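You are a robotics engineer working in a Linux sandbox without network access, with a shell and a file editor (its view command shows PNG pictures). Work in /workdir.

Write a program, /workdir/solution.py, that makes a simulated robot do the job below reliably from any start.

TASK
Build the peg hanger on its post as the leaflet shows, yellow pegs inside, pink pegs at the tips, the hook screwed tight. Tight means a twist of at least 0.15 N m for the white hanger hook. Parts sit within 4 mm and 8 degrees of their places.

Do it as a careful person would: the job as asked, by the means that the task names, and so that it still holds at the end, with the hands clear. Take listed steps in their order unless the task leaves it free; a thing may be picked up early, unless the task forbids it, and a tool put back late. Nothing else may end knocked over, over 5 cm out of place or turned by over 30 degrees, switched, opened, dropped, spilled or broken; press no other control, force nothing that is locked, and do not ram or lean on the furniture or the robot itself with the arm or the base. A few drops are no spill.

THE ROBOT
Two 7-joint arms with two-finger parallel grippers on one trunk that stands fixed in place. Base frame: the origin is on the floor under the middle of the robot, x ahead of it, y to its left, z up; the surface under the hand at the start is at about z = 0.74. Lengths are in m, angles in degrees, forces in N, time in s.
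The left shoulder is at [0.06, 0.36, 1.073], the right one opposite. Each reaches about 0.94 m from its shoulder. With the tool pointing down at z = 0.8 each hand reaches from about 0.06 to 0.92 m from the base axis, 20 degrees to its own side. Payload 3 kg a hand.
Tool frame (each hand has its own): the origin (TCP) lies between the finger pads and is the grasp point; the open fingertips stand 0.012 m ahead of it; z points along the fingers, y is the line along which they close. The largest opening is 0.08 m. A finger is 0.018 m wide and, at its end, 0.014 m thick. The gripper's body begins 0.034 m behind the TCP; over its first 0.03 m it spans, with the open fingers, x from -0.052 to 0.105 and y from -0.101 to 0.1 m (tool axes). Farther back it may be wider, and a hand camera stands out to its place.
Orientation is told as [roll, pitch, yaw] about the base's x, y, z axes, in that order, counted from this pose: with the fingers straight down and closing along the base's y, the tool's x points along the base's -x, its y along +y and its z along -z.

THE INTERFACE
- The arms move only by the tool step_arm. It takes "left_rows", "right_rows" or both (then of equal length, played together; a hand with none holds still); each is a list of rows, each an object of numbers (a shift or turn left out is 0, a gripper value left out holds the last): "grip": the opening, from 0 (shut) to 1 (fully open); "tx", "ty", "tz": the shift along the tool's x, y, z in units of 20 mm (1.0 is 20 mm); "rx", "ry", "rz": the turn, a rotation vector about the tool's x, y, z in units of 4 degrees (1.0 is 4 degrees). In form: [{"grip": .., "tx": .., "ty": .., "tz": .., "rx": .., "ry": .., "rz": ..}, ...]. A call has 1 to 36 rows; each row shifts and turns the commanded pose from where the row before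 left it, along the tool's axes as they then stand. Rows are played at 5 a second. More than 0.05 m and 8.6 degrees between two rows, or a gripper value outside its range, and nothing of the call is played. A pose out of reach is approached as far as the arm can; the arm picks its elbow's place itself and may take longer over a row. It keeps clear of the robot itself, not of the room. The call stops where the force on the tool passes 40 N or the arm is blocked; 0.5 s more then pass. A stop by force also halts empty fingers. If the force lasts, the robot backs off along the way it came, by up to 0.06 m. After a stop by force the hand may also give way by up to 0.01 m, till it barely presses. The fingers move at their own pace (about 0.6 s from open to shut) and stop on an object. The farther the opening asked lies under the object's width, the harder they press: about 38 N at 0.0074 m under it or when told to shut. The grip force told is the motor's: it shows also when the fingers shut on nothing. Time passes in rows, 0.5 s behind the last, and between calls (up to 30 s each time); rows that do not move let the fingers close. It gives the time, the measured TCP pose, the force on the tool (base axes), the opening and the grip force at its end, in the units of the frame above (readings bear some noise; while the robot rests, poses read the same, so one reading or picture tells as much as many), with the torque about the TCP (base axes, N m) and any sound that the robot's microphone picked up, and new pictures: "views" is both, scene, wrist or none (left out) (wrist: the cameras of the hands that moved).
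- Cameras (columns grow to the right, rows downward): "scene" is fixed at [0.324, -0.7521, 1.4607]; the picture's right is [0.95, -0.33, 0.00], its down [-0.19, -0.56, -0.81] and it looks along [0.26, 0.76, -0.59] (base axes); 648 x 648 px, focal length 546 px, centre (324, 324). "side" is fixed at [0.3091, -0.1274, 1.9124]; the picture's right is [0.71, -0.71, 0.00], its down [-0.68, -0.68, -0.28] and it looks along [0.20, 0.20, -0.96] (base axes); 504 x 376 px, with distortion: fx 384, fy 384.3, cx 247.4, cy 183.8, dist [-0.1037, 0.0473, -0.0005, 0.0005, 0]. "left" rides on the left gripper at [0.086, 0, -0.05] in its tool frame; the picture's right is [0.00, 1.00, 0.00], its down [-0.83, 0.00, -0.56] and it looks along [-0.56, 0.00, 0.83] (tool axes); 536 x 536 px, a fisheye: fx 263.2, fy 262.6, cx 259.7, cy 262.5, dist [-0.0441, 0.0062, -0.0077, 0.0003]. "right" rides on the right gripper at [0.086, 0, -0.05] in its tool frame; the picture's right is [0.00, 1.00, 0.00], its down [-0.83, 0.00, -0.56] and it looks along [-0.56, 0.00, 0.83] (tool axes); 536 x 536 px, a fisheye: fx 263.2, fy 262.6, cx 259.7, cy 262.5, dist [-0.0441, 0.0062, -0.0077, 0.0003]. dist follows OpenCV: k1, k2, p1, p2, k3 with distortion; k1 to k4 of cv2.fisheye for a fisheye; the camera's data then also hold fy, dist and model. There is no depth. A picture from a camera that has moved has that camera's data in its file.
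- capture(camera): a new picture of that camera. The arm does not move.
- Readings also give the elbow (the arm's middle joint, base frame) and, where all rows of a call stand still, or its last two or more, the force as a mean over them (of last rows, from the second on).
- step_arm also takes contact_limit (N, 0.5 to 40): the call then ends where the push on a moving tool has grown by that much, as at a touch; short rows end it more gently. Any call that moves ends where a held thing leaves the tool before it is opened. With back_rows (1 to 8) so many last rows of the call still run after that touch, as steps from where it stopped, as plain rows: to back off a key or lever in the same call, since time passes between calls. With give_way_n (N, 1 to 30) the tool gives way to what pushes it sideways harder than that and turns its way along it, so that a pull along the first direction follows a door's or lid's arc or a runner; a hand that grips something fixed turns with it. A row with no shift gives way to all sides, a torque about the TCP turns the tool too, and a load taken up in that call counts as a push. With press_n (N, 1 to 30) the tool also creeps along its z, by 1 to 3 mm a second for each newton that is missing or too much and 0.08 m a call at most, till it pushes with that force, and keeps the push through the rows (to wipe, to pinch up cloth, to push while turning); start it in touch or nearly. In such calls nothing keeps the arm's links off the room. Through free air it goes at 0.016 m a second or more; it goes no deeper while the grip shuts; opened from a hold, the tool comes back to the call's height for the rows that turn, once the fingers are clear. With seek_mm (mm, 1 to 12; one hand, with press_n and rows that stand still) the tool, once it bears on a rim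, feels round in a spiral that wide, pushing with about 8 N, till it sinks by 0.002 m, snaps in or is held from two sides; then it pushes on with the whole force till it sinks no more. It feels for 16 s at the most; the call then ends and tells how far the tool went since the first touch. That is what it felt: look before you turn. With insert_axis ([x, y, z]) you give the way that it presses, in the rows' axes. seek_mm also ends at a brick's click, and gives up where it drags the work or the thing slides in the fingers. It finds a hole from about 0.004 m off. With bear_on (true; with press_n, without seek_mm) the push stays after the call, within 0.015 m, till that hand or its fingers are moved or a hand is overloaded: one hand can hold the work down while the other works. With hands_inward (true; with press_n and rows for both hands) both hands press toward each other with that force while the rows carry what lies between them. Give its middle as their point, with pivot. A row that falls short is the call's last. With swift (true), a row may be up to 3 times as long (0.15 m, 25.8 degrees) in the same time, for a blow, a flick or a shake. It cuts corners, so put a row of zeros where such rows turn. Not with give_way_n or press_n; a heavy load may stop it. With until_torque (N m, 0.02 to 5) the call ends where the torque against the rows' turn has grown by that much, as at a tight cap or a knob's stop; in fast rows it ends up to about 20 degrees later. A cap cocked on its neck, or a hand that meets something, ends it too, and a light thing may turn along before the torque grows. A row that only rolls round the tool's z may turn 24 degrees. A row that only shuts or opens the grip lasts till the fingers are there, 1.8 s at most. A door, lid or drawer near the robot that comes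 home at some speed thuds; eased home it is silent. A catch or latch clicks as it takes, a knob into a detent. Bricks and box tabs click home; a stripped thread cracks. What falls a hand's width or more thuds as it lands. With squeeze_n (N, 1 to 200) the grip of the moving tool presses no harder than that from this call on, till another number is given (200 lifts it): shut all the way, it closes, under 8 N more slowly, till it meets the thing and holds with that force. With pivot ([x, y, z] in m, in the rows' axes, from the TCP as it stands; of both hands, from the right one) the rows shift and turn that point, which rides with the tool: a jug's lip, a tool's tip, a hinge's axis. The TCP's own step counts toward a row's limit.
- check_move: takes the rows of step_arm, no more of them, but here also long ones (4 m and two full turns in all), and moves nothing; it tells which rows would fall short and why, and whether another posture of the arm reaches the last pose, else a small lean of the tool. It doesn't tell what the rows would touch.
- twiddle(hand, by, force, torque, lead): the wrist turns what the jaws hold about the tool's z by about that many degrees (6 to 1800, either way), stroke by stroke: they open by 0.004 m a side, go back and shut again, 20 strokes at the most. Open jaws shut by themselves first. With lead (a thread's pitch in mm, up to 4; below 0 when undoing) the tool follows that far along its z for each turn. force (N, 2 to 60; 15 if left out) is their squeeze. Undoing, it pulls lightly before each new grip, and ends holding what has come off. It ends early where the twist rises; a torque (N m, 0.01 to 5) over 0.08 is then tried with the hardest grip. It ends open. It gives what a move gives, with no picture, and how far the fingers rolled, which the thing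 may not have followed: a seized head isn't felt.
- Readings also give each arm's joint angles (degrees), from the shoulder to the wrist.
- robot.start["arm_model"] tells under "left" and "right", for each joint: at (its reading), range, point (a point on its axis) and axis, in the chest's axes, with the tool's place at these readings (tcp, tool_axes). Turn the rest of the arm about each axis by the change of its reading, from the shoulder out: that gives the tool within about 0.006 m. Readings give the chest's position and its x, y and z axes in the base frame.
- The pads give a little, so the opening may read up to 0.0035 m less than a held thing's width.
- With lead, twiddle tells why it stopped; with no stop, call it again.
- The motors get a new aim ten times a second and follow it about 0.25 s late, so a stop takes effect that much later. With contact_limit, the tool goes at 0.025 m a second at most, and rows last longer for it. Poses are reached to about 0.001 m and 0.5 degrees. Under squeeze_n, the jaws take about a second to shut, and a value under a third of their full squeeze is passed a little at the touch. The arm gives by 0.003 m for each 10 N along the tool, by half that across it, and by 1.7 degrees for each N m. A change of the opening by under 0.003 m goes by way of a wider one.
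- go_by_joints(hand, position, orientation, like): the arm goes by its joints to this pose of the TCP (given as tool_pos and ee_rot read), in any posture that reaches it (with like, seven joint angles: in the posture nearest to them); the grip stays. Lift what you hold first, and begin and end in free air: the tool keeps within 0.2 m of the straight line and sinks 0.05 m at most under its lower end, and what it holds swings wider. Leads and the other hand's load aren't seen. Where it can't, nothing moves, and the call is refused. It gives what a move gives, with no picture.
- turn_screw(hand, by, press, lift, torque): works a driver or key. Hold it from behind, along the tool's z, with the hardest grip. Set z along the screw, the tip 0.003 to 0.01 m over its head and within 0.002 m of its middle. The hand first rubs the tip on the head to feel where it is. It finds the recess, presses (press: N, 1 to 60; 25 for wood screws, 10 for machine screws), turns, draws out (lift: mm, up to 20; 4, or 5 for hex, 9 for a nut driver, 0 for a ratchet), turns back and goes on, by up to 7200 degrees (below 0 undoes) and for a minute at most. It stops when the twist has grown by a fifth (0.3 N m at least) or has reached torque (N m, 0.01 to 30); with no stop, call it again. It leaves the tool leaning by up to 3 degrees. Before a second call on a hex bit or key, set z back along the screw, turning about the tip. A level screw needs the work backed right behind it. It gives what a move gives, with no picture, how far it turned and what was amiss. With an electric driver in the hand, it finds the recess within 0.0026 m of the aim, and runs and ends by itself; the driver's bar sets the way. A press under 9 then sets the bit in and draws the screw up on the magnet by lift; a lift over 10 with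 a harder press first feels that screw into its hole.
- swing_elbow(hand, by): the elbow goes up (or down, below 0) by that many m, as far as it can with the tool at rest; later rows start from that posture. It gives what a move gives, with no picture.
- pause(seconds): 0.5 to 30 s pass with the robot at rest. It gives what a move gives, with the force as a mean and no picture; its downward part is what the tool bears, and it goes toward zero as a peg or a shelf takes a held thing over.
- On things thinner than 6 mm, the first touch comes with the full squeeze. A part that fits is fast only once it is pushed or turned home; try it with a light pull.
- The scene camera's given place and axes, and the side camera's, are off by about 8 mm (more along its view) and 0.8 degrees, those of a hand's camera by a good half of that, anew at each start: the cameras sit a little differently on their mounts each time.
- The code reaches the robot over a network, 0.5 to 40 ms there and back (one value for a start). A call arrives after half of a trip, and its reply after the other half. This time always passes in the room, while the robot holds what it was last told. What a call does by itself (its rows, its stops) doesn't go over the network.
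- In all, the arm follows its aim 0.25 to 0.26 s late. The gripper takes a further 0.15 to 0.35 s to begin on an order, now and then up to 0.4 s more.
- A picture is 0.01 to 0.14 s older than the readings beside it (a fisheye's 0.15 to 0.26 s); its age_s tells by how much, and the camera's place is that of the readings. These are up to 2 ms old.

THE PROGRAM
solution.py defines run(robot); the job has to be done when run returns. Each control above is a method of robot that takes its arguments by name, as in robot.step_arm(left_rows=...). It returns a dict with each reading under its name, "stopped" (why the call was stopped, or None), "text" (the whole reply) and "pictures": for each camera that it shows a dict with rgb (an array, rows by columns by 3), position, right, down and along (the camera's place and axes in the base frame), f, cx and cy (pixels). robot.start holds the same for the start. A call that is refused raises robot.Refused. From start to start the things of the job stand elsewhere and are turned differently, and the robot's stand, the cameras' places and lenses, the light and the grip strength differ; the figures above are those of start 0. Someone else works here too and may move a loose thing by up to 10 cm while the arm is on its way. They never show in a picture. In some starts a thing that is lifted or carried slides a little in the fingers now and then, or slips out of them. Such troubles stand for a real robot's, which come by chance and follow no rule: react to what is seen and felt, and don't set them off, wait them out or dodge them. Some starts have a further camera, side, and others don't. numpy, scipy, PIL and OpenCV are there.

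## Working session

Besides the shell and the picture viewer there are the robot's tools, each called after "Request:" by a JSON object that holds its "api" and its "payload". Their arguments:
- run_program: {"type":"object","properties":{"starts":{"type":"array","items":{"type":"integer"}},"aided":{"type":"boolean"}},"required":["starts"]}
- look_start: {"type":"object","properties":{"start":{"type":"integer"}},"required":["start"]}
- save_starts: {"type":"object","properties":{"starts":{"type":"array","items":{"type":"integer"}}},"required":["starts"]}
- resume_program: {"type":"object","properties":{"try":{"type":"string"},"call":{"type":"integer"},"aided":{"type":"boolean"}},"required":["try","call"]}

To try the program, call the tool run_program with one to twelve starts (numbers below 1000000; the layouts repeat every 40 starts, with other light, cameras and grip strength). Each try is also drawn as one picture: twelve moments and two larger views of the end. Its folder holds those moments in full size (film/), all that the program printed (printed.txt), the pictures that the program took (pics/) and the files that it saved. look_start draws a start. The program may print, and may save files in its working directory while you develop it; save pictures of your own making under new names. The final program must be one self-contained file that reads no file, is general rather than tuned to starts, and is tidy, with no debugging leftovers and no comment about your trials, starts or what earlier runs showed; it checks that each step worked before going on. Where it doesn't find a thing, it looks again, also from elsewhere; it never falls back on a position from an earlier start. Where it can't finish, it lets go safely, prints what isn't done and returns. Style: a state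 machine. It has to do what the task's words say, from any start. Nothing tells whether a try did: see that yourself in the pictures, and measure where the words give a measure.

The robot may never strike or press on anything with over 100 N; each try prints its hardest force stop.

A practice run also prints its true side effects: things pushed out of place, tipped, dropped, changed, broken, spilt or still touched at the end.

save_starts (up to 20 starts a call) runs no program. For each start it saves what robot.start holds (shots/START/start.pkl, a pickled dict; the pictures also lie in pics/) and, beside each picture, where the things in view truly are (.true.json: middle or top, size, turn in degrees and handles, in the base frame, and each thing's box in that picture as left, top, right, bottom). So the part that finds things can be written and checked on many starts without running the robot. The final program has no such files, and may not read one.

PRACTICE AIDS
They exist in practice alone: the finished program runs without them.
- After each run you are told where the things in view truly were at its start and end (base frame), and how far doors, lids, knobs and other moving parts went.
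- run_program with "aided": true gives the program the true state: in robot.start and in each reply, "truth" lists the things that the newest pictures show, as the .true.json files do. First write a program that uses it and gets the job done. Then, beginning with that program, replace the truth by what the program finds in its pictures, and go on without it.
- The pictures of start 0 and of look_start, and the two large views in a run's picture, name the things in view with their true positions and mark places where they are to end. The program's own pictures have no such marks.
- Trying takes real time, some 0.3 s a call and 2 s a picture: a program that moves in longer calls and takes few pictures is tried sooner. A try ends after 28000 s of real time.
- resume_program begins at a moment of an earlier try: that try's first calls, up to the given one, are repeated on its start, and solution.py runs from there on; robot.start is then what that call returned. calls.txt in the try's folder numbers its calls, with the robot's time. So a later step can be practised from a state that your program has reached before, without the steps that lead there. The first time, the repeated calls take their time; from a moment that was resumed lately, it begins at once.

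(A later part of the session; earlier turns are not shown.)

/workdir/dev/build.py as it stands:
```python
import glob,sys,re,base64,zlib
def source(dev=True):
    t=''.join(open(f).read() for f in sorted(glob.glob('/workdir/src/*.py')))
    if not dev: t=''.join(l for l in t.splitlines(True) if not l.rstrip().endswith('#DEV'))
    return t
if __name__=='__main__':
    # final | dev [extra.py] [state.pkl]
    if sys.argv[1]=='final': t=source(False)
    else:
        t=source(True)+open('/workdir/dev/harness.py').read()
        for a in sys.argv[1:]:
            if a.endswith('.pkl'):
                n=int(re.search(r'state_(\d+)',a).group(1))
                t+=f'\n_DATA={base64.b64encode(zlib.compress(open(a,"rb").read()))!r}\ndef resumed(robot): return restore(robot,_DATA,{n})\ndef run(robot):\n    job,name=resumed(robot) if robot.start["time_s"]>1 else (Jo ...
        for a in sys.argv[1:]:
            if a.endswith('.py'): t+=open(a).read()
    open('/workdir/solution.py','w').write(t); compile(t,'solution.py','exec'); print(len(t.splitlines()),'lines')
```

View /workdir/dev/a.png

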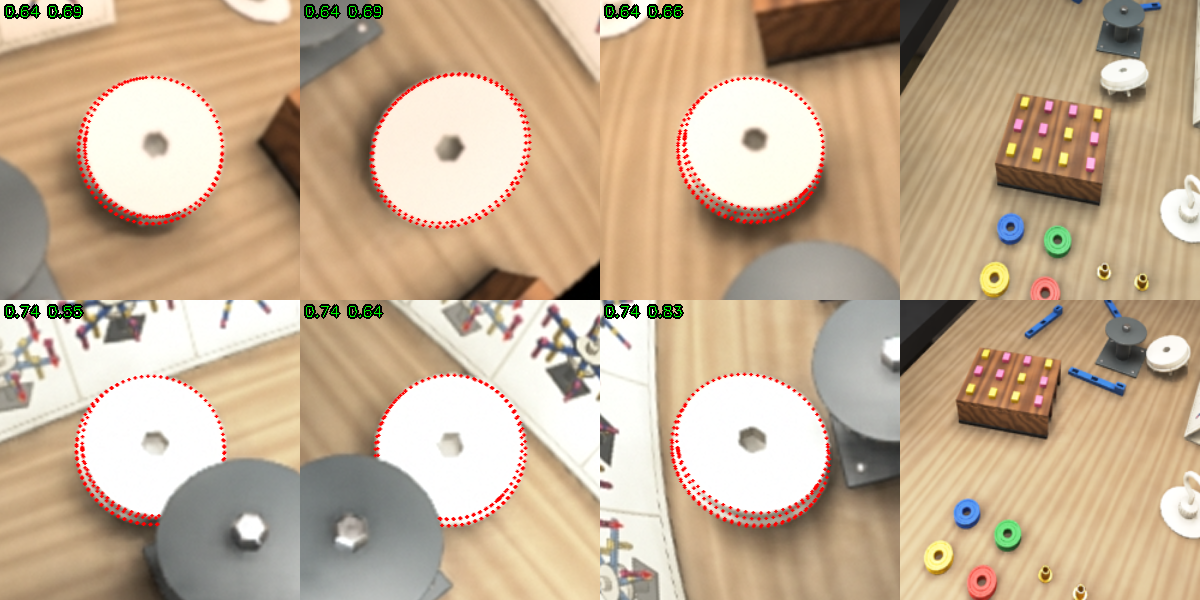

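```bash
cd /workdir && python dev/build.py final && wc -l solution.py src/* && ls dev runs | head -150
```

```text
2207 lines
  2207 solution.py
   116 src/10_basics.py
   262 src/20_shapes.py
   398 src/30_vision.py
   309 src/40_hand.py
   283 src/50_plan.py
   395 src/55_model.py
   469 src/60_job.py
  4439 total
dev:
a.png
b.png
base.py
build.py
col.py
ed.py
ev.sh
fit0.py
g1.py
g1.txt
g2.txt
gen.py
harness.py
holds.py
holdviews.py
ik.py
layouts.pkl
lib.py
m_left0.png
m_left1.png
m_right0.png
m_right1.png
m_scene0.png
m_scene1.png
o1.py
p0.pkl
post.py
s1.txt
s2.txt
sim.py
simall.sh
t1.py
t10.py
t11.py
t12.py
t13.py
t14.py
t15.py
t16.py
t17.py
t18.py
t19.py
t2.py
t20.py
t21.py
t22.py
t23.py
t24.py
t25.py
t26.py
t27.py
t28.py
t29.py
t3.py
t30.py
t31.py
t4.py
t5.py
t6.py
t7.py
t8.py
t9.py
tries.py
view.py
why.py
x_a.py
x_b.py
x_drop.py
x_plan1.py
x_survey.py

runs:
002_start1
003_start0
004_start0
005_start0
006_start0
007_start0
008_start0
009_start1
009_start14
009_start5
010_start13
010_start5
011_start0
012_start0
013_start13
013_start5
014_start0
014_start1
015_start1
016_start1
017_start1
018_start1
019_start1
020_start1
021_start0
021_start12
021_start17
021_start2
021_start7
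021_start9
022_start10
022_start13
022_start14
022_start16
022_start3
022_start4
022_start5
022_start6
023_start2
024_start1
024_start11
024_start13
024_start15
024_start18
024_start19
024_start42
024_start8
025_start40
025_start41
025_start46
025_start47
025_start49
025_start52
025_start56
025_start57
```

```bash
cd /workdir && cat src/10_basics* src/20_shapes*
```

```text
"""Builds the peg hanger on its post: hub, six arms, hook, yellow pegs, pink pegs.

The hand cameras are calibrated on the post and find every part by fitting its outline.
A state machine (class Job) then takes one part at a time from where it lies to its seat.
Lengths are in metres and angles in degrees; shapes are drawn in millimetres.
"""
import collections
import contextlib
import functools
import itertools

import cv2
import numpy as np
from scipy.ndimage import gaussian_filter, gaussian_filter1d, label, maximum_filter1d
from scipy.optimize import least_squares
from scipy.spatial import ConvexHull
from scipy.spatial.transform import Rotation

MM = 0.001
TABLE = 0.74
EYE = np.eye(4)
DOWN = np.diag([-1.0, 1.0, -1.0, 1.0])


class Setback(Exception):
    """A step did not work; the job goes on from a fresh look."""


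# ---------------------------------------------------------------- poses (4 x 4 matrices)

def shift(x=0.0, y=0.0, z=0.0):
    pose = np.eye(4)
    pose[:3, 3] = x, y, z
    return pose


def turn(x=0.0, y=0.0, z=0.0):
    """The turn by a rotation vector."""
    pose = np.eye(4)
    pose[:3, :3] = cv2.Rodrigues(np.radians([x, y, z]))[0]
    return pose


def swing(start, end):
    """The least turn that takes one direction to another."""
    hinge = np.cross(start, end) + [1e-9, 0, 0]
    return turn(*unit(hinge) * np.degrees(np.arctan2(norm(hinge), np.dot(start, end))))


def framed(origin, axes):
    pose = shift(*origin)
    pose[:3, :3] = Rotation.from_matrix(np.transpose(axes)).as_matrix()
    return pose


def inverse(pose):
    back = np.eye(4)
    back[:3, :3] = pose[:3, :3].T
    back[:3, 3] = -pose[:3, 3] @ pose[:3, :3]
    return back


def carried(pose, points):
    return np.asarray(points) @ pose[:3, :3].T + pose[:3, 3]


def spot(pose):
    return pose[:3, 3]


def rotation_of(pose):
    return Rotation.from_matrix(pose[:3, :3]).as_rotvec(degrees=True)


def yaw_of(pose):
    return np.degrees(np.arctan2(pose[1, 0], pose[0, 0]))


def lean_of(pose):
    return np.degrees(np.arccos(np.clip(pose[2, 2], -1, 1)))


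def plumbed(tool):
    """A tool pose turned about its origin, by the least angle, to point straight down."""
    return shift(*spot(tool)) @ swing(tool[:3, 2], [0, 0, -1]) @ shift(*-spot(tool)) @ tool


def raised(pose, height):
    return shift(z=height) @ pose


def nudged(pose, by):
    """The pose after a shift (mm) and a turn in its own axes."""
    return pose @ shift(*np.multiply(by[:3], MM)) @ turn(*by[3:6])


def apart(one, other):
    """The distance and the angle between two poses."""
    step = inverse(one) @ other
    return norm(spot(step)), norm(rotation_of(step))


def norm(vectors):
    return np.linalg.norm(vectors, axis=-1)


def unit(vectors):
    return vectors / (norm(vectors)[..., None] + 1e-12)


def wrapped(angle, period=360.0):
    return (angle + period / 2) % period - period / 2


def first(item):
    return item[0]


# ---------------------------------------------------------------- shapes

class Shape:
    """A thing as convex solids, with the edges that a camera can see of it."""

    def __init__(self, name, colour, period=360, spacing=3.0):
        self.name, self.colour, self.period, self.spacing = name, colour, period, spacing
        self.edges = np.zeros((0, 7))
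        self.cloud = np.zeros((0, 3))
        self.solids, self.corners = [], []

    def line(self, start, end, radius=0.0):
        """Samples of a straight edge or, with a radius, of the axis of a rod."""
        start, end = np.array(start, float), np.array(end, float)
        length = norm(end - start)
        count = int(np.clip(length / self.spacing, 1, 20))
        margin = min(1.5, length / 4)
        along = margin + (np.arange(count) + 0.5) / count * (length - 2 * margin)
        way = unit(end - start)
        self.samples(start + along[:, None] * way, np.tile(way, (count, 1)), radius)

    def samples(self, points, ways, radius=0.0):
        rows = np.c_[points * MM, ways, np.full(len(points), radius * MM)]
        self.edges = np.r_[self.edges, rows]

    def rim(self, outline, z):
        for start, end in zip(outline, np.roll(outline, 1, 0)):
            self.line([*start, z], [*end, z])

    def solid(self, outline, bottom, top, at=EYE):
        """An upright prism over a counterclockwise outline."""
        sides = np.roll(outline, -1, 0) - outline
        flat = unit(np.c_[sides[:, 1], -sides[:, 0], np.zeros(len(sides))])
        normals = np.r_[flat, [[0, 0, 1], [0, 0, -1]]] @ at[:3, :3].T
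        depths = np.r_[(flat[:, :2] * outline).sum(1), top, -bottom] * MM + normals @ spot(at)
        corners = carried(at, stacked(outline, [bottom, top]) * MM)
        self.corners.append(corners)
        self.solids.append((normals, depths, corners.mean(0), norm(corners - corners.mean(0)).max()))
        ring = np.concatenate([np.linspace(start, start + side, int(norm(side) // 7) + 1, False)
                               for start, side in zip(outline, sides)])
        middle = outline.mean(0)
        scales = np.linspace(0, 1, int(norm(outline - middle).min() // 9) + 1, False)[1:]
        lid = [middle[None]] + [middle + (ring[::round(1.6 / scale)] - middle) * scale for scale in scales]
        levels = np.linspace(bottom, top, int((top - bottom) // 12) + 2)
        points = np.r_[stacked(ring, levels), stacked(np.concatenate(lid), [top])]
        self.cloud = np.r_[self.cloud, carried(at, points * MM)]

    def prism(self, outline, bottom, top):
        self.rim(outline, bottom)
        self.rim(outline, top)
        for corner in outline:
            self.line([*corner, bottom], [*corner, top])
        self.solid(outline, bottom, top)

    def cylinder(self, radius, bottom, top):
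        circle = polygon(radius, int(12 + 1.2 * radius))
        ways = unit(np.c_[-circle[:, 1], circle[:, 0], np.zeros(len(circle))])
        for z in (bottom, top):
            self.samples(stacked(circle, [z]), ways)
        if top - bottom > 6:
            self.line([0, 0, bottom], [0, 0, top], radius)
        self.solid(polygon(radius, 32 if radius > 20 else 12), bottom, top)

    def wire(self, path, radius):
        """A round wire along a path of (x, z) points."""
        for (x0, z0), (x1, z1) in zip(path, path[1:]):
            self.line([x0, 0, z0], [x1, 0, z1], radius)
            at = shift(x0 * MM, 0, z0 * MM) @ turn(y=np.degrees(np.arctan2(x1 - x0, z1 - z0)))
            self.solid(polygon(0.9 * radius, 6), 0, np.hypot(x1 - x0, z1 - z0), at)

    def outline(self, eye):
        """Edge points and their directions, as seen from an eye in the shape's frame."""
        points, ways, radii = self.edges[:, :3], self.edges[:, 3:6], self.edges[:, 6:]
        rods = radii[:, 0] > 0
        across = np.cross(ways[rods], eye - points[rods])
        sine = np.minimum(radii[rods] / norm(across)[:, None], 0.9)
        side = radii[rods] * np.sqrt(1 - sine ** 2) * unit(across)
        front = points[rods] + radii[rods] * sine * np.cross(unit(across), ways[rods])
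        return (np.r_[points[~rods], front + side, front - side],
                np.r_[ways[~rods], ways[rods], ways[rods]])

    def hides(self, points, eye, skin=0.0):
        """Which points the solids, grown by a skin, hide from the eye."""
        hidden = np.zeros(len(points), bool)
        rays = eye - points
        ways = unit(rays)
        for normals, depths, middle, size in self.solids:
            sight = eye - middle
            near = np.flatnonzero(sight @ sight - (ways @ sight) ** 2 < (size + 2 * MM) ** 2)
            if len(near):
                rate = rays[near] @ normals.T + 1e-15
                where = (depths + skin - points[near] @ normals.T) / rate
                enters, leaves = np.where(rate > 0, 0, where).max(1), np.where(rate > 0, where, 1).min(1)
                hidden[near] |= np.maximum(enters, 0) < np.minimum(leaves, 1)
        return hidden

    def rests(self):
        """The poses in which the shape lies low and steady on the plane z = 0."""
        planes = np.unique(ConvexHull(np.concatenate(self.corners)).equations.round(5), axis=0)
        centre = np.average([corners.mean(0) for corners in self.corners], 0,
                            [ConvexHull(corners).volume for corners in self.corners])
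        heights = -(planes[:, :3] @ centre + planes[:, 3])
        steady = ((centre + planes[:, :3] * heights[:, None]) @ planes[:, :3].T + planes[:, 3]).max(1) < 1e-5
        return [shift(z=-plane[3]) @ swing(plane[:3], [0, 0, -1]) for plane in planes[steady & (heights < 0.02)]]

    @property
    def middle(self):
        return (self.cloud.min(0) + self.cloud.max(0)) / 2

    @property
    def foot(self):
        """The point of the shape's axis that enters a seat first."""
        return np.array([0, 0, self.cloud[:, 2].min()])

    def bottom(self, pose):
        return carried(pose, self.cloud)[:, 2].min()

    def boxes(self):
        """The solids' bounding boxes, as lowest and highest corners."""
        return np.array([[corners.min(0), corners.max(0)] for corners in self.corners])


def polygon(radius, count):
    angles = np.arange(count) * 2 * np.pi / count
    return radius * np.c_[np.cos(angles), np.sin(angles)]


def oblong(length, width, x=0.0, y=0.0):
    return np.array([[-1, -1], [1, -1], [1, 1], [-1, 1]]) * [length / 2, width / 2] + [x, y]


def stacked(outline, levels):
    return np.concatenate([np.c_[outline, np.full(len(outline), z)] for z in levels])


def post_shape():
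    shape = Shape("post", "grey", 90)
    shape.prism(oblong(100, 100), 0, 5)
    shape.cylinder(14, 5, 73.6)
    shape.cylinder(46.8, 73.6, 77.6)
    shape.prism(polygon(9.25, 6), 77.6, 88)
    return shape


def spigot_shape():
    """The hexagon on top of the post."""
    shape = Shape("spigot", "grey", 60)
    shape.prism(polygon(9.25, 6), 77.6, 88)
    return shape


def hub_shape():
    shape = Shape("hub", "white", 60)
    shape.cylinder(46, 0, 14)
    shape.cylinder(50, 14, 18)
    shape.cylinder(10, 18, 34)
    shape.cylinder(5.7, 34, 50)
    for angle in range(0, 360, 60):
        shape.prism(oblong(14, 6, 36) @ turn(z=angle)[:2, :2].T, 18, 34.6)
        shape.rim(oblong(11, 3, 36) @ turn(z=angle)[:2, :2].T, 36)
    return shape


def arm_shape():
    """The origin is under the socket; x runs to the tip."""
    shape = Shape("arm", "blue", spacing=2.0)
    shape.prism(oblong(21, 16, 0.1), 0, 20)
    shape.prism(oblong(111.4, 16, 66.3), 0, 9.8)
    shape.rim(oblong(14.5, 6.5), 20)
    for x in SLOTS.values():
        shape.rim(oblong(14.8, 9.7, x), 9.8)
    return shape


def hook_shape():
    shape = Shape("hook", "white")
    shape.cylinder(45, 0, 4.4)
    shape.cylinder(15, 4.4, 24.3)
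    arc = np.radians(np.linspace(-15, 235, 21))
    shape.wire(np.c_[20.7 * np.cos(arc), RING + 20.7 * np.sin(arc)], 4.35)
    shape.wire([[0, 24.3], [0, 38]], 4.35)
    return shape


def peg_shape(colour):
    """The origin is under the head; the shank, with its window and its pivot, points down."""
    shape = Shape(colour + " peg", colour, 180, 1.5)
    shape.prism(oblong(20.2, 14), 0.4, 9.6)
    shape.solid(oblong(12.6, 8.5), -47, 0.4)
    shape.solid(oblong(8.4, 8.5), -PEG_DEPTH, -47)
    shape.rim(oblong(8.4, 8.5), -PEG_DEPTH)
    flank = (6.9, 0), (6.9, -14.3), (6.33, -33.6), (6.55, -46.8), (4.2, -PEG_DEPTH)
    for (side, y), ((x0, z0), (x1, z1)) in itertools.product(oblong(2, 8.5), zip(flank, flank[1:])):
        shape.line([side * x0, y, z0], [side * x1, y, z1])
    for y in (-4.25, 4.25):
        shape.line([-3.8, y, -14.3], [3.8, y, -14.3])
        for x, z in polygon(1, 8):
            shape.samples(np.array([[2.55 * x, y, 2.55 * z - 33.6]]), np.array([[-z, 0, x]]))
    return shape


def rack_shape():
    shape = Shape("rack", None, 180, 6.0)
    shape.solid(oblong(184, 150), 0, RACK_TOP)
    return shape


@functools.cache
def rack_top_shape(filled):
    """The rack's top, with peg heads in the holes that are filled."""
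    shape = Shape("rack's top", "yellow or pink", 180 if all(filled) else 360, 6.0)
    shape.rim(oblong(184, 150), RACK_TOP)
    for hole, full in zip(HOLES, filled):
        if full:
            shape.prism(oblong(14, 20.2, *spot(hole)[:2] / MM), RACK_TOP + 0.4, RACK_TOP + 9.6)
        else:
            shape.rim(oblong(9.7, 14.8, *spot(hole)[:2] / MM), RACK_TOP)
    return shape


def leaflet_shape():
    """A leaning sheet on a flat foot; the origin is under the middle of its lower edge."""
    shape = Shape("leaflet", "white", spacing=12.0)
    corners = carried(SHEET, stacked(oblong(297, 420, 148.5), [0]) * MM) / MM
    for start, end in zip(corners, np.roll(corners, 1, 0)):
        shape.line(start, end)
    shape.solid(oblong(297, 420, 148.5), -2, 0, SHEET)
    shape.solid(oblong(195, 420, 102), 0, 3)
    return shape


SHEET = shift(z=7 * MM) @ turn(y=-60)
SLOTS = {"yellow": 60.1, "pink": 108.2}
RING = 69.7
PEG_DEPTH = 58.0
RACK_TOP = 63.0
HOLES = [shift(x * 46.1 * MM, y * 50 * MM, RACK_TOP * MM) @ turn(z=90)
         for x in (-1.5, -0.5, 0.5, 1.5) for y in (-1, 0, 1)]
POST, HUB, ARM, HOOK = post_shape(), hub_shape(), arm_shape(), hook_shape()
SPIGOT, RACK, LEAFLET = spigot_shape(), rack_shape(), leaflet_shape()
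PEGS = {colour: peg_shape(colour) for colour in SLOTS}


class Part:
    """A thing where it is believed to be, and the seat that it is in, if any."""

    def __init__(self, shape, pose, seat=None):
        self.shape, self.pose, self.seat = shape, pose, seat

    @property
    def middle(self):
        return carried(self.pose, self.shape.middle)

    def points(self):
        return carried(self.pose, self.shape.cloud)

    def hides(self, points, eye, skin):
        back = inverse(self.pose)
        return self.shape.hides(carried(back, points), carried(back, eye), skin)
```

```bash
cd /workdir && cat src/30_vision*
```

```text
# ---------------------------------------------------------------- pictures

MOUNT = shift(0.086, 0, -0.05) @ turn(y=-34.25) @ turn(z=90)


def gripper_shape(width):
    """The fingers and the body of a gripper, in the tool's frame."""
    shape = Shape("gripper", None)
    shape.solid(oblong(46, 206), -60, -34)
    for side in (-1, 1):
        for inner, outer, back, front in ((0, 14, -6, 12), (2, 20, -14, -6), (6, 26, -34, -14)):
            middle = side * (width / MM + inner + outer) / 2
            shape.solid(oblong(19 if front > 0 else 22, outer - inner, 0, middle), back, front)
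    return shape


def ramp(value, middle, half):
    return np.clip((value - middle) / half, -1, 1)


class View:
    """A picture of a hand camera, with the hand as it then stood."""

    def __init__(self, picture, hand):
        self.lens = {key: picture[key] for key in ("f", "fy", "cx", "cy", "dist")}
        self.image = picture["rgb"].astype(np.float32)
        self.hand, self.tool = hand, hand.pose
        self.gripper = Part(gripper_shape(hand.width), hand.pose)
        logs = np.log(cv2.GaussianBlur(self.image, (0, 0), 0.7) + 6)
        self.tone = np.dstack([logs[..., 1], logs[..., 0] - logs[..., 1], logs[..., 2] - logs[..., 1]])
        self.wood = self.table_tone()

    @property
    def camera(self):
        return self.tool @ self.hand.mount

    def project(self, points, camera=None):
        local = carried(inverse(self.camera if camera is None else camera), points)
        off_axis = norm(local[..., :2]) + 1e-12
        angle = np.minimum(np.arctan2(off_axis, local[..., 2]), 1.4)
        bent = angle * np.polyval([*self.lens["dist"][::-1], 1], angle ** 2)
        return (local[..., :2] * (bent / off_axis)[..., None] * [self.lens["f"], self.lens["fy"]]
                + [self.lens["cx"], self.lens["cy"]])

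    def shows(self, points, camera=None):
        """Which points lie in the picture and are not behind the gripper."""
        camera = self.camera if camera is None else camera
        inside = norm(self.project(points, camera) - [self.lens["cx"], self.lens["cy"]]) < 0.95 * self.lens["f"]
        inside[inside] = ~self.gripper.hides(points[inside], spot(camera), 1.2 * MM)
        return inside

    def table_tone(self):
        """Brightness, redness and blueness of the wood that the picture shows."""
        points = np.mgrid[0.34:0.9:0.015, -0.45:0.5:0.015, TABLE:TABLE:1j].reshape(3, -1).T
        points = points[self.shows(points)]
        points = points[np.argsort(norm(points - spot(self.camera)))[:1200]]
        tones = sample(self.tone, self.project(points)[None])[0]
        if self.hand.wood is None:
            return np.median(tones, 0)
        alike = tones[norm(tones[:, 1:] - self.hand.wood[1:]) < 0.12]
        return np.median(alike, 0) if len(alike) > 60 else self.hand.wood

    def likeness(self, colour, pixels):
        """From -1 to 1: how much these pixels have the colour."""
        light, red, blue = np.moveaxis(sample(self.tone, pixels) - self.wood, -1, 0)
        tests = {
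            "blue": [ramp(blue - red, 0.72, 0.2), ramp(-red, 0.2, 0.1)],
            "grey": [ramp(blue - red - 0.25 * light, 0.32, 0.1), ramp(red - blue, -0.95, 0.15)],
            "white": [ramp(light + 0.7 * (blue - red), 0.3, 0.2), ramp(red - blue, -0.55, 0.1),
                      ramp(-red, 0.03, 0.05), ramp(blue, -0.05, 0.08)],
            "yellow": [ramp(-blue - 0.7 * red, 0.3, 0.15), ramp(red, -0.4, 0.1)],
            "pink": [ramp(blue + red, 0.45, 0.15), ramp(red, 0.1, 0.1), ramp(blue, 0.15, 0.1)],
        }
        return np.max([np.min(tests[name], 0) for name in colour.split(" or ")], 0)

    def edges_near(self, pixels, normals, radius, colour):
        """For each pixel, the offset along its normal to the best edge and that edge's strength.

        An edge of a brightly coloured thing must have that colour on one side.
        """
        steps = np.arange(-radius - 2, radius + 2.01, 0.5)
        lines = pixels[:, None] + steps[:, None] * normals[:, None]
        along = normals[:, None, ::-1] * [1, -1]
        profile = sum(sample(self.image, lines + k * along, cv2.INTER_CUBIC) for k in (-1, 0, 1)) / 3
        slope = 2 * norm(gaussian_filter1d(profile, 1.2, axis=1, order=1))
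        inner, reach = slope[:, 1:-1], steps[1:-1] / radius
        peaks = (inner > slope[:, 2:]) & (inner >= slope[:, :-2]) & (abs(reach) <= 1)
        if colour in ("blue", "yellow", "pink"):
            peaks &= maximum_filter1d(self.likeness(colour, lines), 9, axis=1)[:, 1:-1] > -0.5
        merit = peaks * np.sqrt(inner) * np.exp(-reach ** 2)
        best, rows = merit.argmax(1) + 1, np.arange(len(pixels))
        before, top, after = (slope[rows, best + k] for k in (-1, 0, 1))
        offsets = steps[best] + 0.25 * (before - after) / np.minimum(before - 2 * top + after, -1e-6)
        return offsets, top * peaks.any(1)


def sample(image, pixels, how=cv2.INTER_LINEAR):
    return cv2.remap(image, np.ascontiguousarray(pixels, np.float32), None, how)


# ---------------------------------------------------------------- fitting outlines

COARSE = (8, 5, 3, 2, 1.5, 1.5)
FINE = (4, 2.5, 1.5, 1.5)


def align(shape, views, locate, spreads, radii, others=(), start=0.0):
    """Fits a shape's edges to the views.

    locate(values, view) gives the camera's and the shape's pose; spreads tells how far
    each value may stray from zero. Returns the values and the share of edges that match.
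    """
    spreads = np.array(spreads, float)
    free = np.flatnonzero(spreads)
    values, prior = np.zeros(len(spreads)) + start, np.diag(spreads[free] ** -2)
    for radius in radii:
        terms = [edge_terms(shape, view, locate, values, free, radius, others) for view in views]
        slopes, offsets, weights = (np.concatenate(column) for column in zip(*terms))
        if np.count_nonzero(weights) < 8:
            return values, 0.0
        step = np.zeros(len(free))
        for _ in range(8):
            misses = offsets - slopes @ step
            trust = weights / (1 + (misses / max(radius / 4, 0.35)) ** 2)
            step = np.linalg.solve(slopes.T @ (slopes * trust[:, None]) + prior,
                                   slopes.T @ (trust * offsets) - prior @ values[free])
        values[free] += step
    return values, np.sum((weights > 0) & (abs(misses) < 0.7)) / (len(weights) + 4)


def edge_terms(shape, view, locate, values, free, radius, others):
    camera, pose = locate(values, view)
    eye = carried(inverse(pose), spot(camera))
    points, ways = shape.outline(eye)
    seen = ~shape.hides(points, eye, -0.15 * MM) & view.shows(carried(pose, points), camera)
    for other in others:
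        seen[seen] = ~other.hides(carried(pose, points[seen]), spot(camera), 0.0)
    if not seen.any():
        return np.zeros((0, len(free))), np.zeros(0), np.zeros(0)
    points, ways = points[seen], ways[seen]
    pixels = view.project(carried(pose, points), camera)
    normals = unit(view.project(carried(pose, points + 1e-4 * ways), camera) - pixels)[:, ::-1] * [-1, 1]
    offsets, strengths = view.edges_near(pixels, normals, radius, shape.colour)
    slopes = []
    for probe in 0.01 * np.eye(len(values))[free]:
        camera, pose = locate(values + probe, view)
        slopes.append(((view.project(carried(pose, points), camera) - pixels) * normals).sum(1) / 0.01)
    return np.transpose(slopes), offsets, (strengths > 4) * np.minimum(strengths / 20, 1)


def fit(shape, pose, views, spreads, radii=COARSE, others=(), axes=None, rounds=0):
    """The pose at which the shape matches the views best, and how well it does.

    The spreads (mm and degrees) count along the given axes, else along the shape's own.
    In each further round the fit starts anew from poses around the best one so far.
    """
    axes = pose if axes is None else axes
    relative, spreads = inverse(axes) @ pose, np.array(spreads, float)

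    def attempt(start):
        values, match = align(shape, views, lambda values, view: (view.camera, nudged(axes, values) @ relative),
                              spreads, radii, others, start)
        return match - 0.012 * np.sum((values / (spreads + 1e-9)) ** 2), match, values

    best, steps = attempt(0.0), np.diag(1.3 * spreads)[spreads >= 1.5]
    for _ in range(rounds):
        rival = max((attempt(best[2] + step) for step in np.r_[steps, -steps, np.zeros((1, 6))]), key=first)
        if rival[0] < best[0] + 0.02:
            break
        best = rival
    return nudged(axes, best[2]) @ relative, best[1]


def calibrate(hand, post, views):
    """Sets how the hand's camera sits; returns the post's pose and how well all views agree.

    A post that stands square to the robot, as far as the views can tell, is taken to be square.
    """
    sightings = []
    for view in views:
        chart = Chart(view, POST.colour, spot(post)[:2] - 0.2, spot(post)[:2] + 0.2, TABLE, ())
        pose, match = fit(POST, chart.best_shift(POST, post, 0.03)[1], [view], (5, 5, 6, 0, 0, 2))
        if match > LIKELY:
            sightings.append((view, carried(inverse(view.camera) @ pose, POST.middle)))
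    if len(sightings) < 3:
        return post, 0.0
    skew = wrapped(yaw_of(post), 90)
    square = abs(skew) < 3.5
    post = post @ turn(z=-skew * square)
    spreads = np.array([5, 5, 5, 0.5, 0.5, 0.5, 10, 10, 1e-3, 1e-3, 1e-3, 1e-3 if square else 1])

    def locate(values, view):
        return view.tool @ nudged(MOUNT, values[:6]), nudged(post, values[6:])

    def misses(values):
        places = [(carried(camera, point), carried(pose, POST.middle))
                  for view, point in sightings for camera, pose in [locate(values, view)]]
        return np.r_[np.diff(places, axis=1).ravel() / MM, values / spreads]

    rough = least_squares(misses, np.zeros(12), loss="soft_l1").x
    fine, match = align(POST, views, lambda values, view: locate(rough + values, view), spreads, COARSE[1:])
    hand.mount = nudged(MOUNT, (rough + fine)[:6])
    log("calib", hand.side, len(sightings), rough.round(2), (rough + fine).round(2), round(match, 2))  #DEV
    return nudged(post, (rough + fine)[6:]), match


# ---------------------------------------------------------------- searching

ON_TABLE = (5, 5, 0, 0, 0, 6)


class Chart:
    """How much of a colour a view shows over a patch of a level plane."""

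    def __init__(self, view, colour, low, high, level, others, cell=2 * MM):
        self.low, self.level, self.cell, self.eye = np.array(low), level, cell, spot(view.camera)
        counts = np.ceil((np.array(high) - low) / cell / 3).astype(int) * 3
        self.points = np.dstack([*np.indices(counts) * cell + self.low[:, None, None], np.full(counts, level)])
        coarse = self.points[1::3, 1::3].reshape(-1, 3)
        seen = view.shows(coarse)
        for other in others:
            seen[seen] = ~other.hides(coarse[seen], self.eye, MM)
        self.seen = np.kron(seen.reshape(counts // 3), np.ones((3, 3), bool))
        self.values = np.float32(self.seen * (view.likeness(colour, view.project(self.points)) + 1) / 2)

    def shadow(self, shape, pose):
        """The corners of each solid as the eye sees them on the plane, in cells."""
        polygons = []
        for corners in shape.corners:
            rays = carried(pose, corners) - self.eye
            ground = self.eye[:2] + rays[:, :2] * (self.level - self.eye[2]) / np.minimum(rays[:, 2:], -0.02)
            polygons.append((ground - self.low) / self.cell)
        return polygons

    def best_shift(self, shape, pose, radius):
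        """Shifts the pose to where the shape's silhouette covers the colour best."""
        polygons, slack, band = self.shadow(shape, pose), int(radius / self.cell), 4
        corner = np.floor(np.concatenate(polygons).min(0)).astype(int) - band - 1
        size = np.ceil(np.concatenate(polygons).max(0)).astype(int) + band + 2 - corner
        if size.max() > 300:
            return 0.0, pose
        inside = painted([polygon - corner for polygon in polygons], size)
        around = cv2.dilate(inside, np.ones((2 * band + 1,) * 2)) - inside
        crop = np.float32([[1, 0, slack - corner[1]], [0, 1, slack - corner[0]]])
        window = cv2.warpAffine(self.values, crop, tuple(int(n) for n in size[::-1] + 2 * slack))
        scores = cv2.matchTemplate(window, inside / inside.sum() - around / around.sum(), cv2.TM_CCORR)
        cells = np.subtract(np.unravel_index(scores.argmax(), scores.shape), slack)
        nearer = (self.eye[2] - carried(pose, shape.middle)[2]) / (self.eye[2] - self.level)
        return scores.max(), shift(*cells * self.cell * nearer) @ pose

    def erase(self, shape, pose):
        self.values *= 1 - cv2.dilate(painted(self.shadow(shape, pose), self.values.shape), np.ones((5, 5)))


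def painted(polygons, size):
    image = np.zeros(size, np.uint8)
    for points in polygons:
        cv2.fillConvexPoly(image, cv2.convexHull(np.int32(points[:, ::-1] * 16)), 1, shift=4)
    return np.float32(image)


def search(view, shape, low, high, others=(), rests=(EYE,), level=TABLE, most=1):
    """Finds things of this shape in an area; returns their merits and poses, the best first."""
    chart = Chart(view, shape.colour, np.subtract(low, 0.08), np.add(high, 0.08), level, others)
    extent = np.ptp(shape.cloud, axis=0)
    scale = np.sqrt(np.prod(np.sort(extent)[1:])) / 3.5 / chart.cell
    allowed = np.float32(((chart.points[..., :2] > low) & (chart.points[..., :2] < high)).all(-1))
    found = []
    for _ in range(most + 3):
        blobs = cv2.GaussianBlur(chart.values, (0, 0), scale) - cv2.GaussianBlur(chart.values, (0, 0), 2 * scale)
        row, column = np.unravel_index((blobs * allowed).argmax(), blobs.shape)
        if (blobs * allowed).max() < 0.03 or sum(merit > SURE for merit, _ in found) >= most:
            break
        merit, pose = best_pose(view, chart, shape, chart.points[row, column], rests, others)
        cv2.circle(allowed, (int(column), int(row)), int(2 * scale), 0, -1)
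        if merit > LIKELY:
            chart.erase(shape, pose)
            found.append((merit, pose))
    return sorted(found, key=lambda item: -item[0])[:most]


def best_pose(view, chart, shape, seed, rests, others):
    """Tries the shape in every rest and heading near a seed point."""
    step = 6 if np.ptp(shape.cloud[:, 0]) > 0.12 else 15
    radius = max(0.05, np.ptp(shape.cloud[:, 1]) - 0.02)
    seed = seed + (chart.eye - seed) * shape.middle[2] / (chart.eye[2] - seed[2])
    guesses = []
    for rest in rests:
        centred = shift(*-carried(rest, shape.middle)[:2]) @ rest
        for yaw in range(0, shape.period if lean_of(rest) < 1 else 360, step):
            guesses.append(chart.best_shift(shape, shift(*seed[:2], chart.level) @ turn(z=yaw) @ centred, radius))
    guesses.sort(key=lambda guess: -guess[0])
    tried, best = [], (0.0, None)
    for score, guess in guesses:
        if len(tried) == 2 + 2 * len(rests) or score < max(0.2, 0.7 * guesses[0][0]):
            break
        if all(apart(guess, other)[1] > 14 for other in tried):
            tried.append(guess)
            best = max(best, appraise(shape, guess, [view], [chart], ON_TABLE, others), key=first)
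    return best


def appraise(shape, guess, views, charts, spreads, others):
    """Fits a guess; returns its merit, by edges and by colour, and the pose."""
    middle = carried(guess, shape.middle)
    near = [other for other in others if norm(other.middle - middle) < 0.3]
    pose, match = fit(shape, guess, views, spreads, COARSE[1:], near, shift(*middle))
    return match * (0.5 + 0.5 * np.median([chart.best_shift(shape, pose, 0)[0] for chart in charts])), pose


SURE, LIKELY = 0.5, 0.25


class Hull:
    """The cells of the space over a place that several views show in a colour that nothing known explains."""

    CELL, COUNTS = 4 * MM, (110, 110, 36)

    def __init__(self, views, colour, place, things):
        self.low = np.array([*place[:2] - np.multiply(self.COUNTS[:2], self.CELL / 2), TABLE + self.CELL / 2])
        points = (np.indices(self.COUNTS, np.float32).reshape(3, -1).T * self.CELL + self.low)
        votes = np.array([self.votes(view, colour, points, things) for view in views])
        likely = np.flatnonzero((votes > 0).sum(0) >= 1)
        for view, cast in zip(views, votes):
            seen = view.shows(points[likely])
            for thing in things:
                seen[seen] = ~thing.hides(points[likely[seen]], spot(view.camera), MM)
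            cast[likely[~seen]] = 0
        self.score = gaussian_filter(votes.sum(0).reshape(self.COUNTS), 0.7, mode="nearest")
        self.solid = (((votes > 0).sum(0) >= 2) & (votes.min(0) > -0.5)).reshape(self.COUNTS)

    @staticmethod
    def votes(view, colour, points, things):
        likeness = view.likeness(colour, np.dstack(np.indices(view.image.shape[:2])[::-1]))
        known = [view.project(carried(thing.pose, corners))[:, ::-1]
                 for thing in things if thing.shape.colour == colour for corners in thing.shape.corners]
        likeness[cv2.dilate(painted(known, likeness.shape), np.ones((7, 7))) > 0] = 0
        return sample(np.float32(likeness), view.project(points).reshape(Hull.COUNTS[0], -1, 2)).ravel()

    def lumps(self, most):
        """The cells of the largest lumps."""
        labels = label(gaussian_filter(np.float32(self.solid), 1.5) > 0.04)[0] * self.solid
        sizes = np.bincount(labels.ravel())[1:]
        return [np.argwhere(labels == index + 1) * self.CELL + self.low
                for index in np.argsort(-sizes)[:most] if sizes[index] > 12]

    def guesses(self, shape, lump, count):
        """Different poses in which the shape lies well within the colour around a lump."""
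        cloud = shape.cloud[::len(shape.cloud) // 50 + 1] - shape.cloud.mean(0)
        turns = Rotation.random(5000, random_state=0).as_matrix()
        turned = np.einsum("rij,pj->rpi", turns, cloud)
        best, places = np.full(len(turns), -np.inf), np.zeros((len(turns), 3))
        for step in itertools.product((-6, 0, 6), (-6, 0, 6), (-16, -8, 0)):
            middles = np.tile(lump.mean(0) + np.multiply(step, MM), (len(turns), 1))
            middles[:, 2] = np.maximum(middles[:, 2], TABLE - 2 * MM - turned[..., 2].min(1))
            cells = np.rint((turned + middles[:, None] - self.low) / self.CELL).astype(int)
            scores = self.score[tuple(np.clip(cells, 0, np.subtract(self.COUNTS, 1)).T)].mean(0)
            places[scores > best], best = middles[scores > best], np.maximum(best, scores)
        poses = []
        for index in np.argsort(-best)[:300]:
            pose = framed(places[index], turns[index].T) @ shift(*-shape.cloud.mean(0))
            alike = [pose @ turn(z=yaw) for yaw in range(0, 360, shape.period)]
            if len(poses) < count and all(apart(twin, other)[1] > 28 for twin in alike for other in poses):
                poses.append(pose)
        return poses


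def laid_down(shape, pose, levels):
    """The poses near this one in which the shape rests on a plane at one of the levels."""
    middle, poses = carried(pose, shape.middle), []
    for rest, level in itertools.product(shape.rests, levels):
        righting = swing(pose[:3, :3] @ rest[2, :3], [0, 0, 1])
        height = level + carried(rest, shape.middle)[2]
        if lean_of(righting) < 35 and abs(height - middle[2]) < 0.015:
            poses.append(shift(*middle[:2], height) @ righting @ shift(*-middle) @ pose)
    return poses


def search_around(views, shape, place, things, levels):
    """Finds things of this shape near a place, however they lie; returns merits and poses.

    A pose that rests on one of the levels is preferred to one that leans on something.
    """
    low, high = place[:2] - 0.2, place[:2] + 0.2
    charts = [Chart(view, shape.colour, low - 0.15, high + 0.15, TABLE, things) for view in views]
    resting = [pose for view in views for _, pose in search(view, shape, low, high, things, shape.rests)]
    hull, leaning = Hull(views, shape.colour, place, things), []
    for lump in hull.lumps(2):
        guesses = hull.guesses(shape, lump, 40)
        guesses.sort(key=lambda pose: -sum(chart.best_shift(shape, pose, 0)[0] for chart in charts))
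        fits = sorted((appraise(shape, pose, views, charts, (5, 5, 5, 10, 10, 10), things) for pose in guesses[:12]), key=first)
        resting += [pose for _, near in fits[-3:] for pose in laid_down(shape, near, levels)]
        leaning += [(0.85 * merit, pose) for merit, pose in fits[-1:]]
    found = leaning + [appraise(shape, pose, views, charts, ON_TABLE, things) for pose in resting]
    log("  around", shape.name, len(leaning), [(round(float(m), 2), say(P)) for m, P in found])  #DEV
    return found
```

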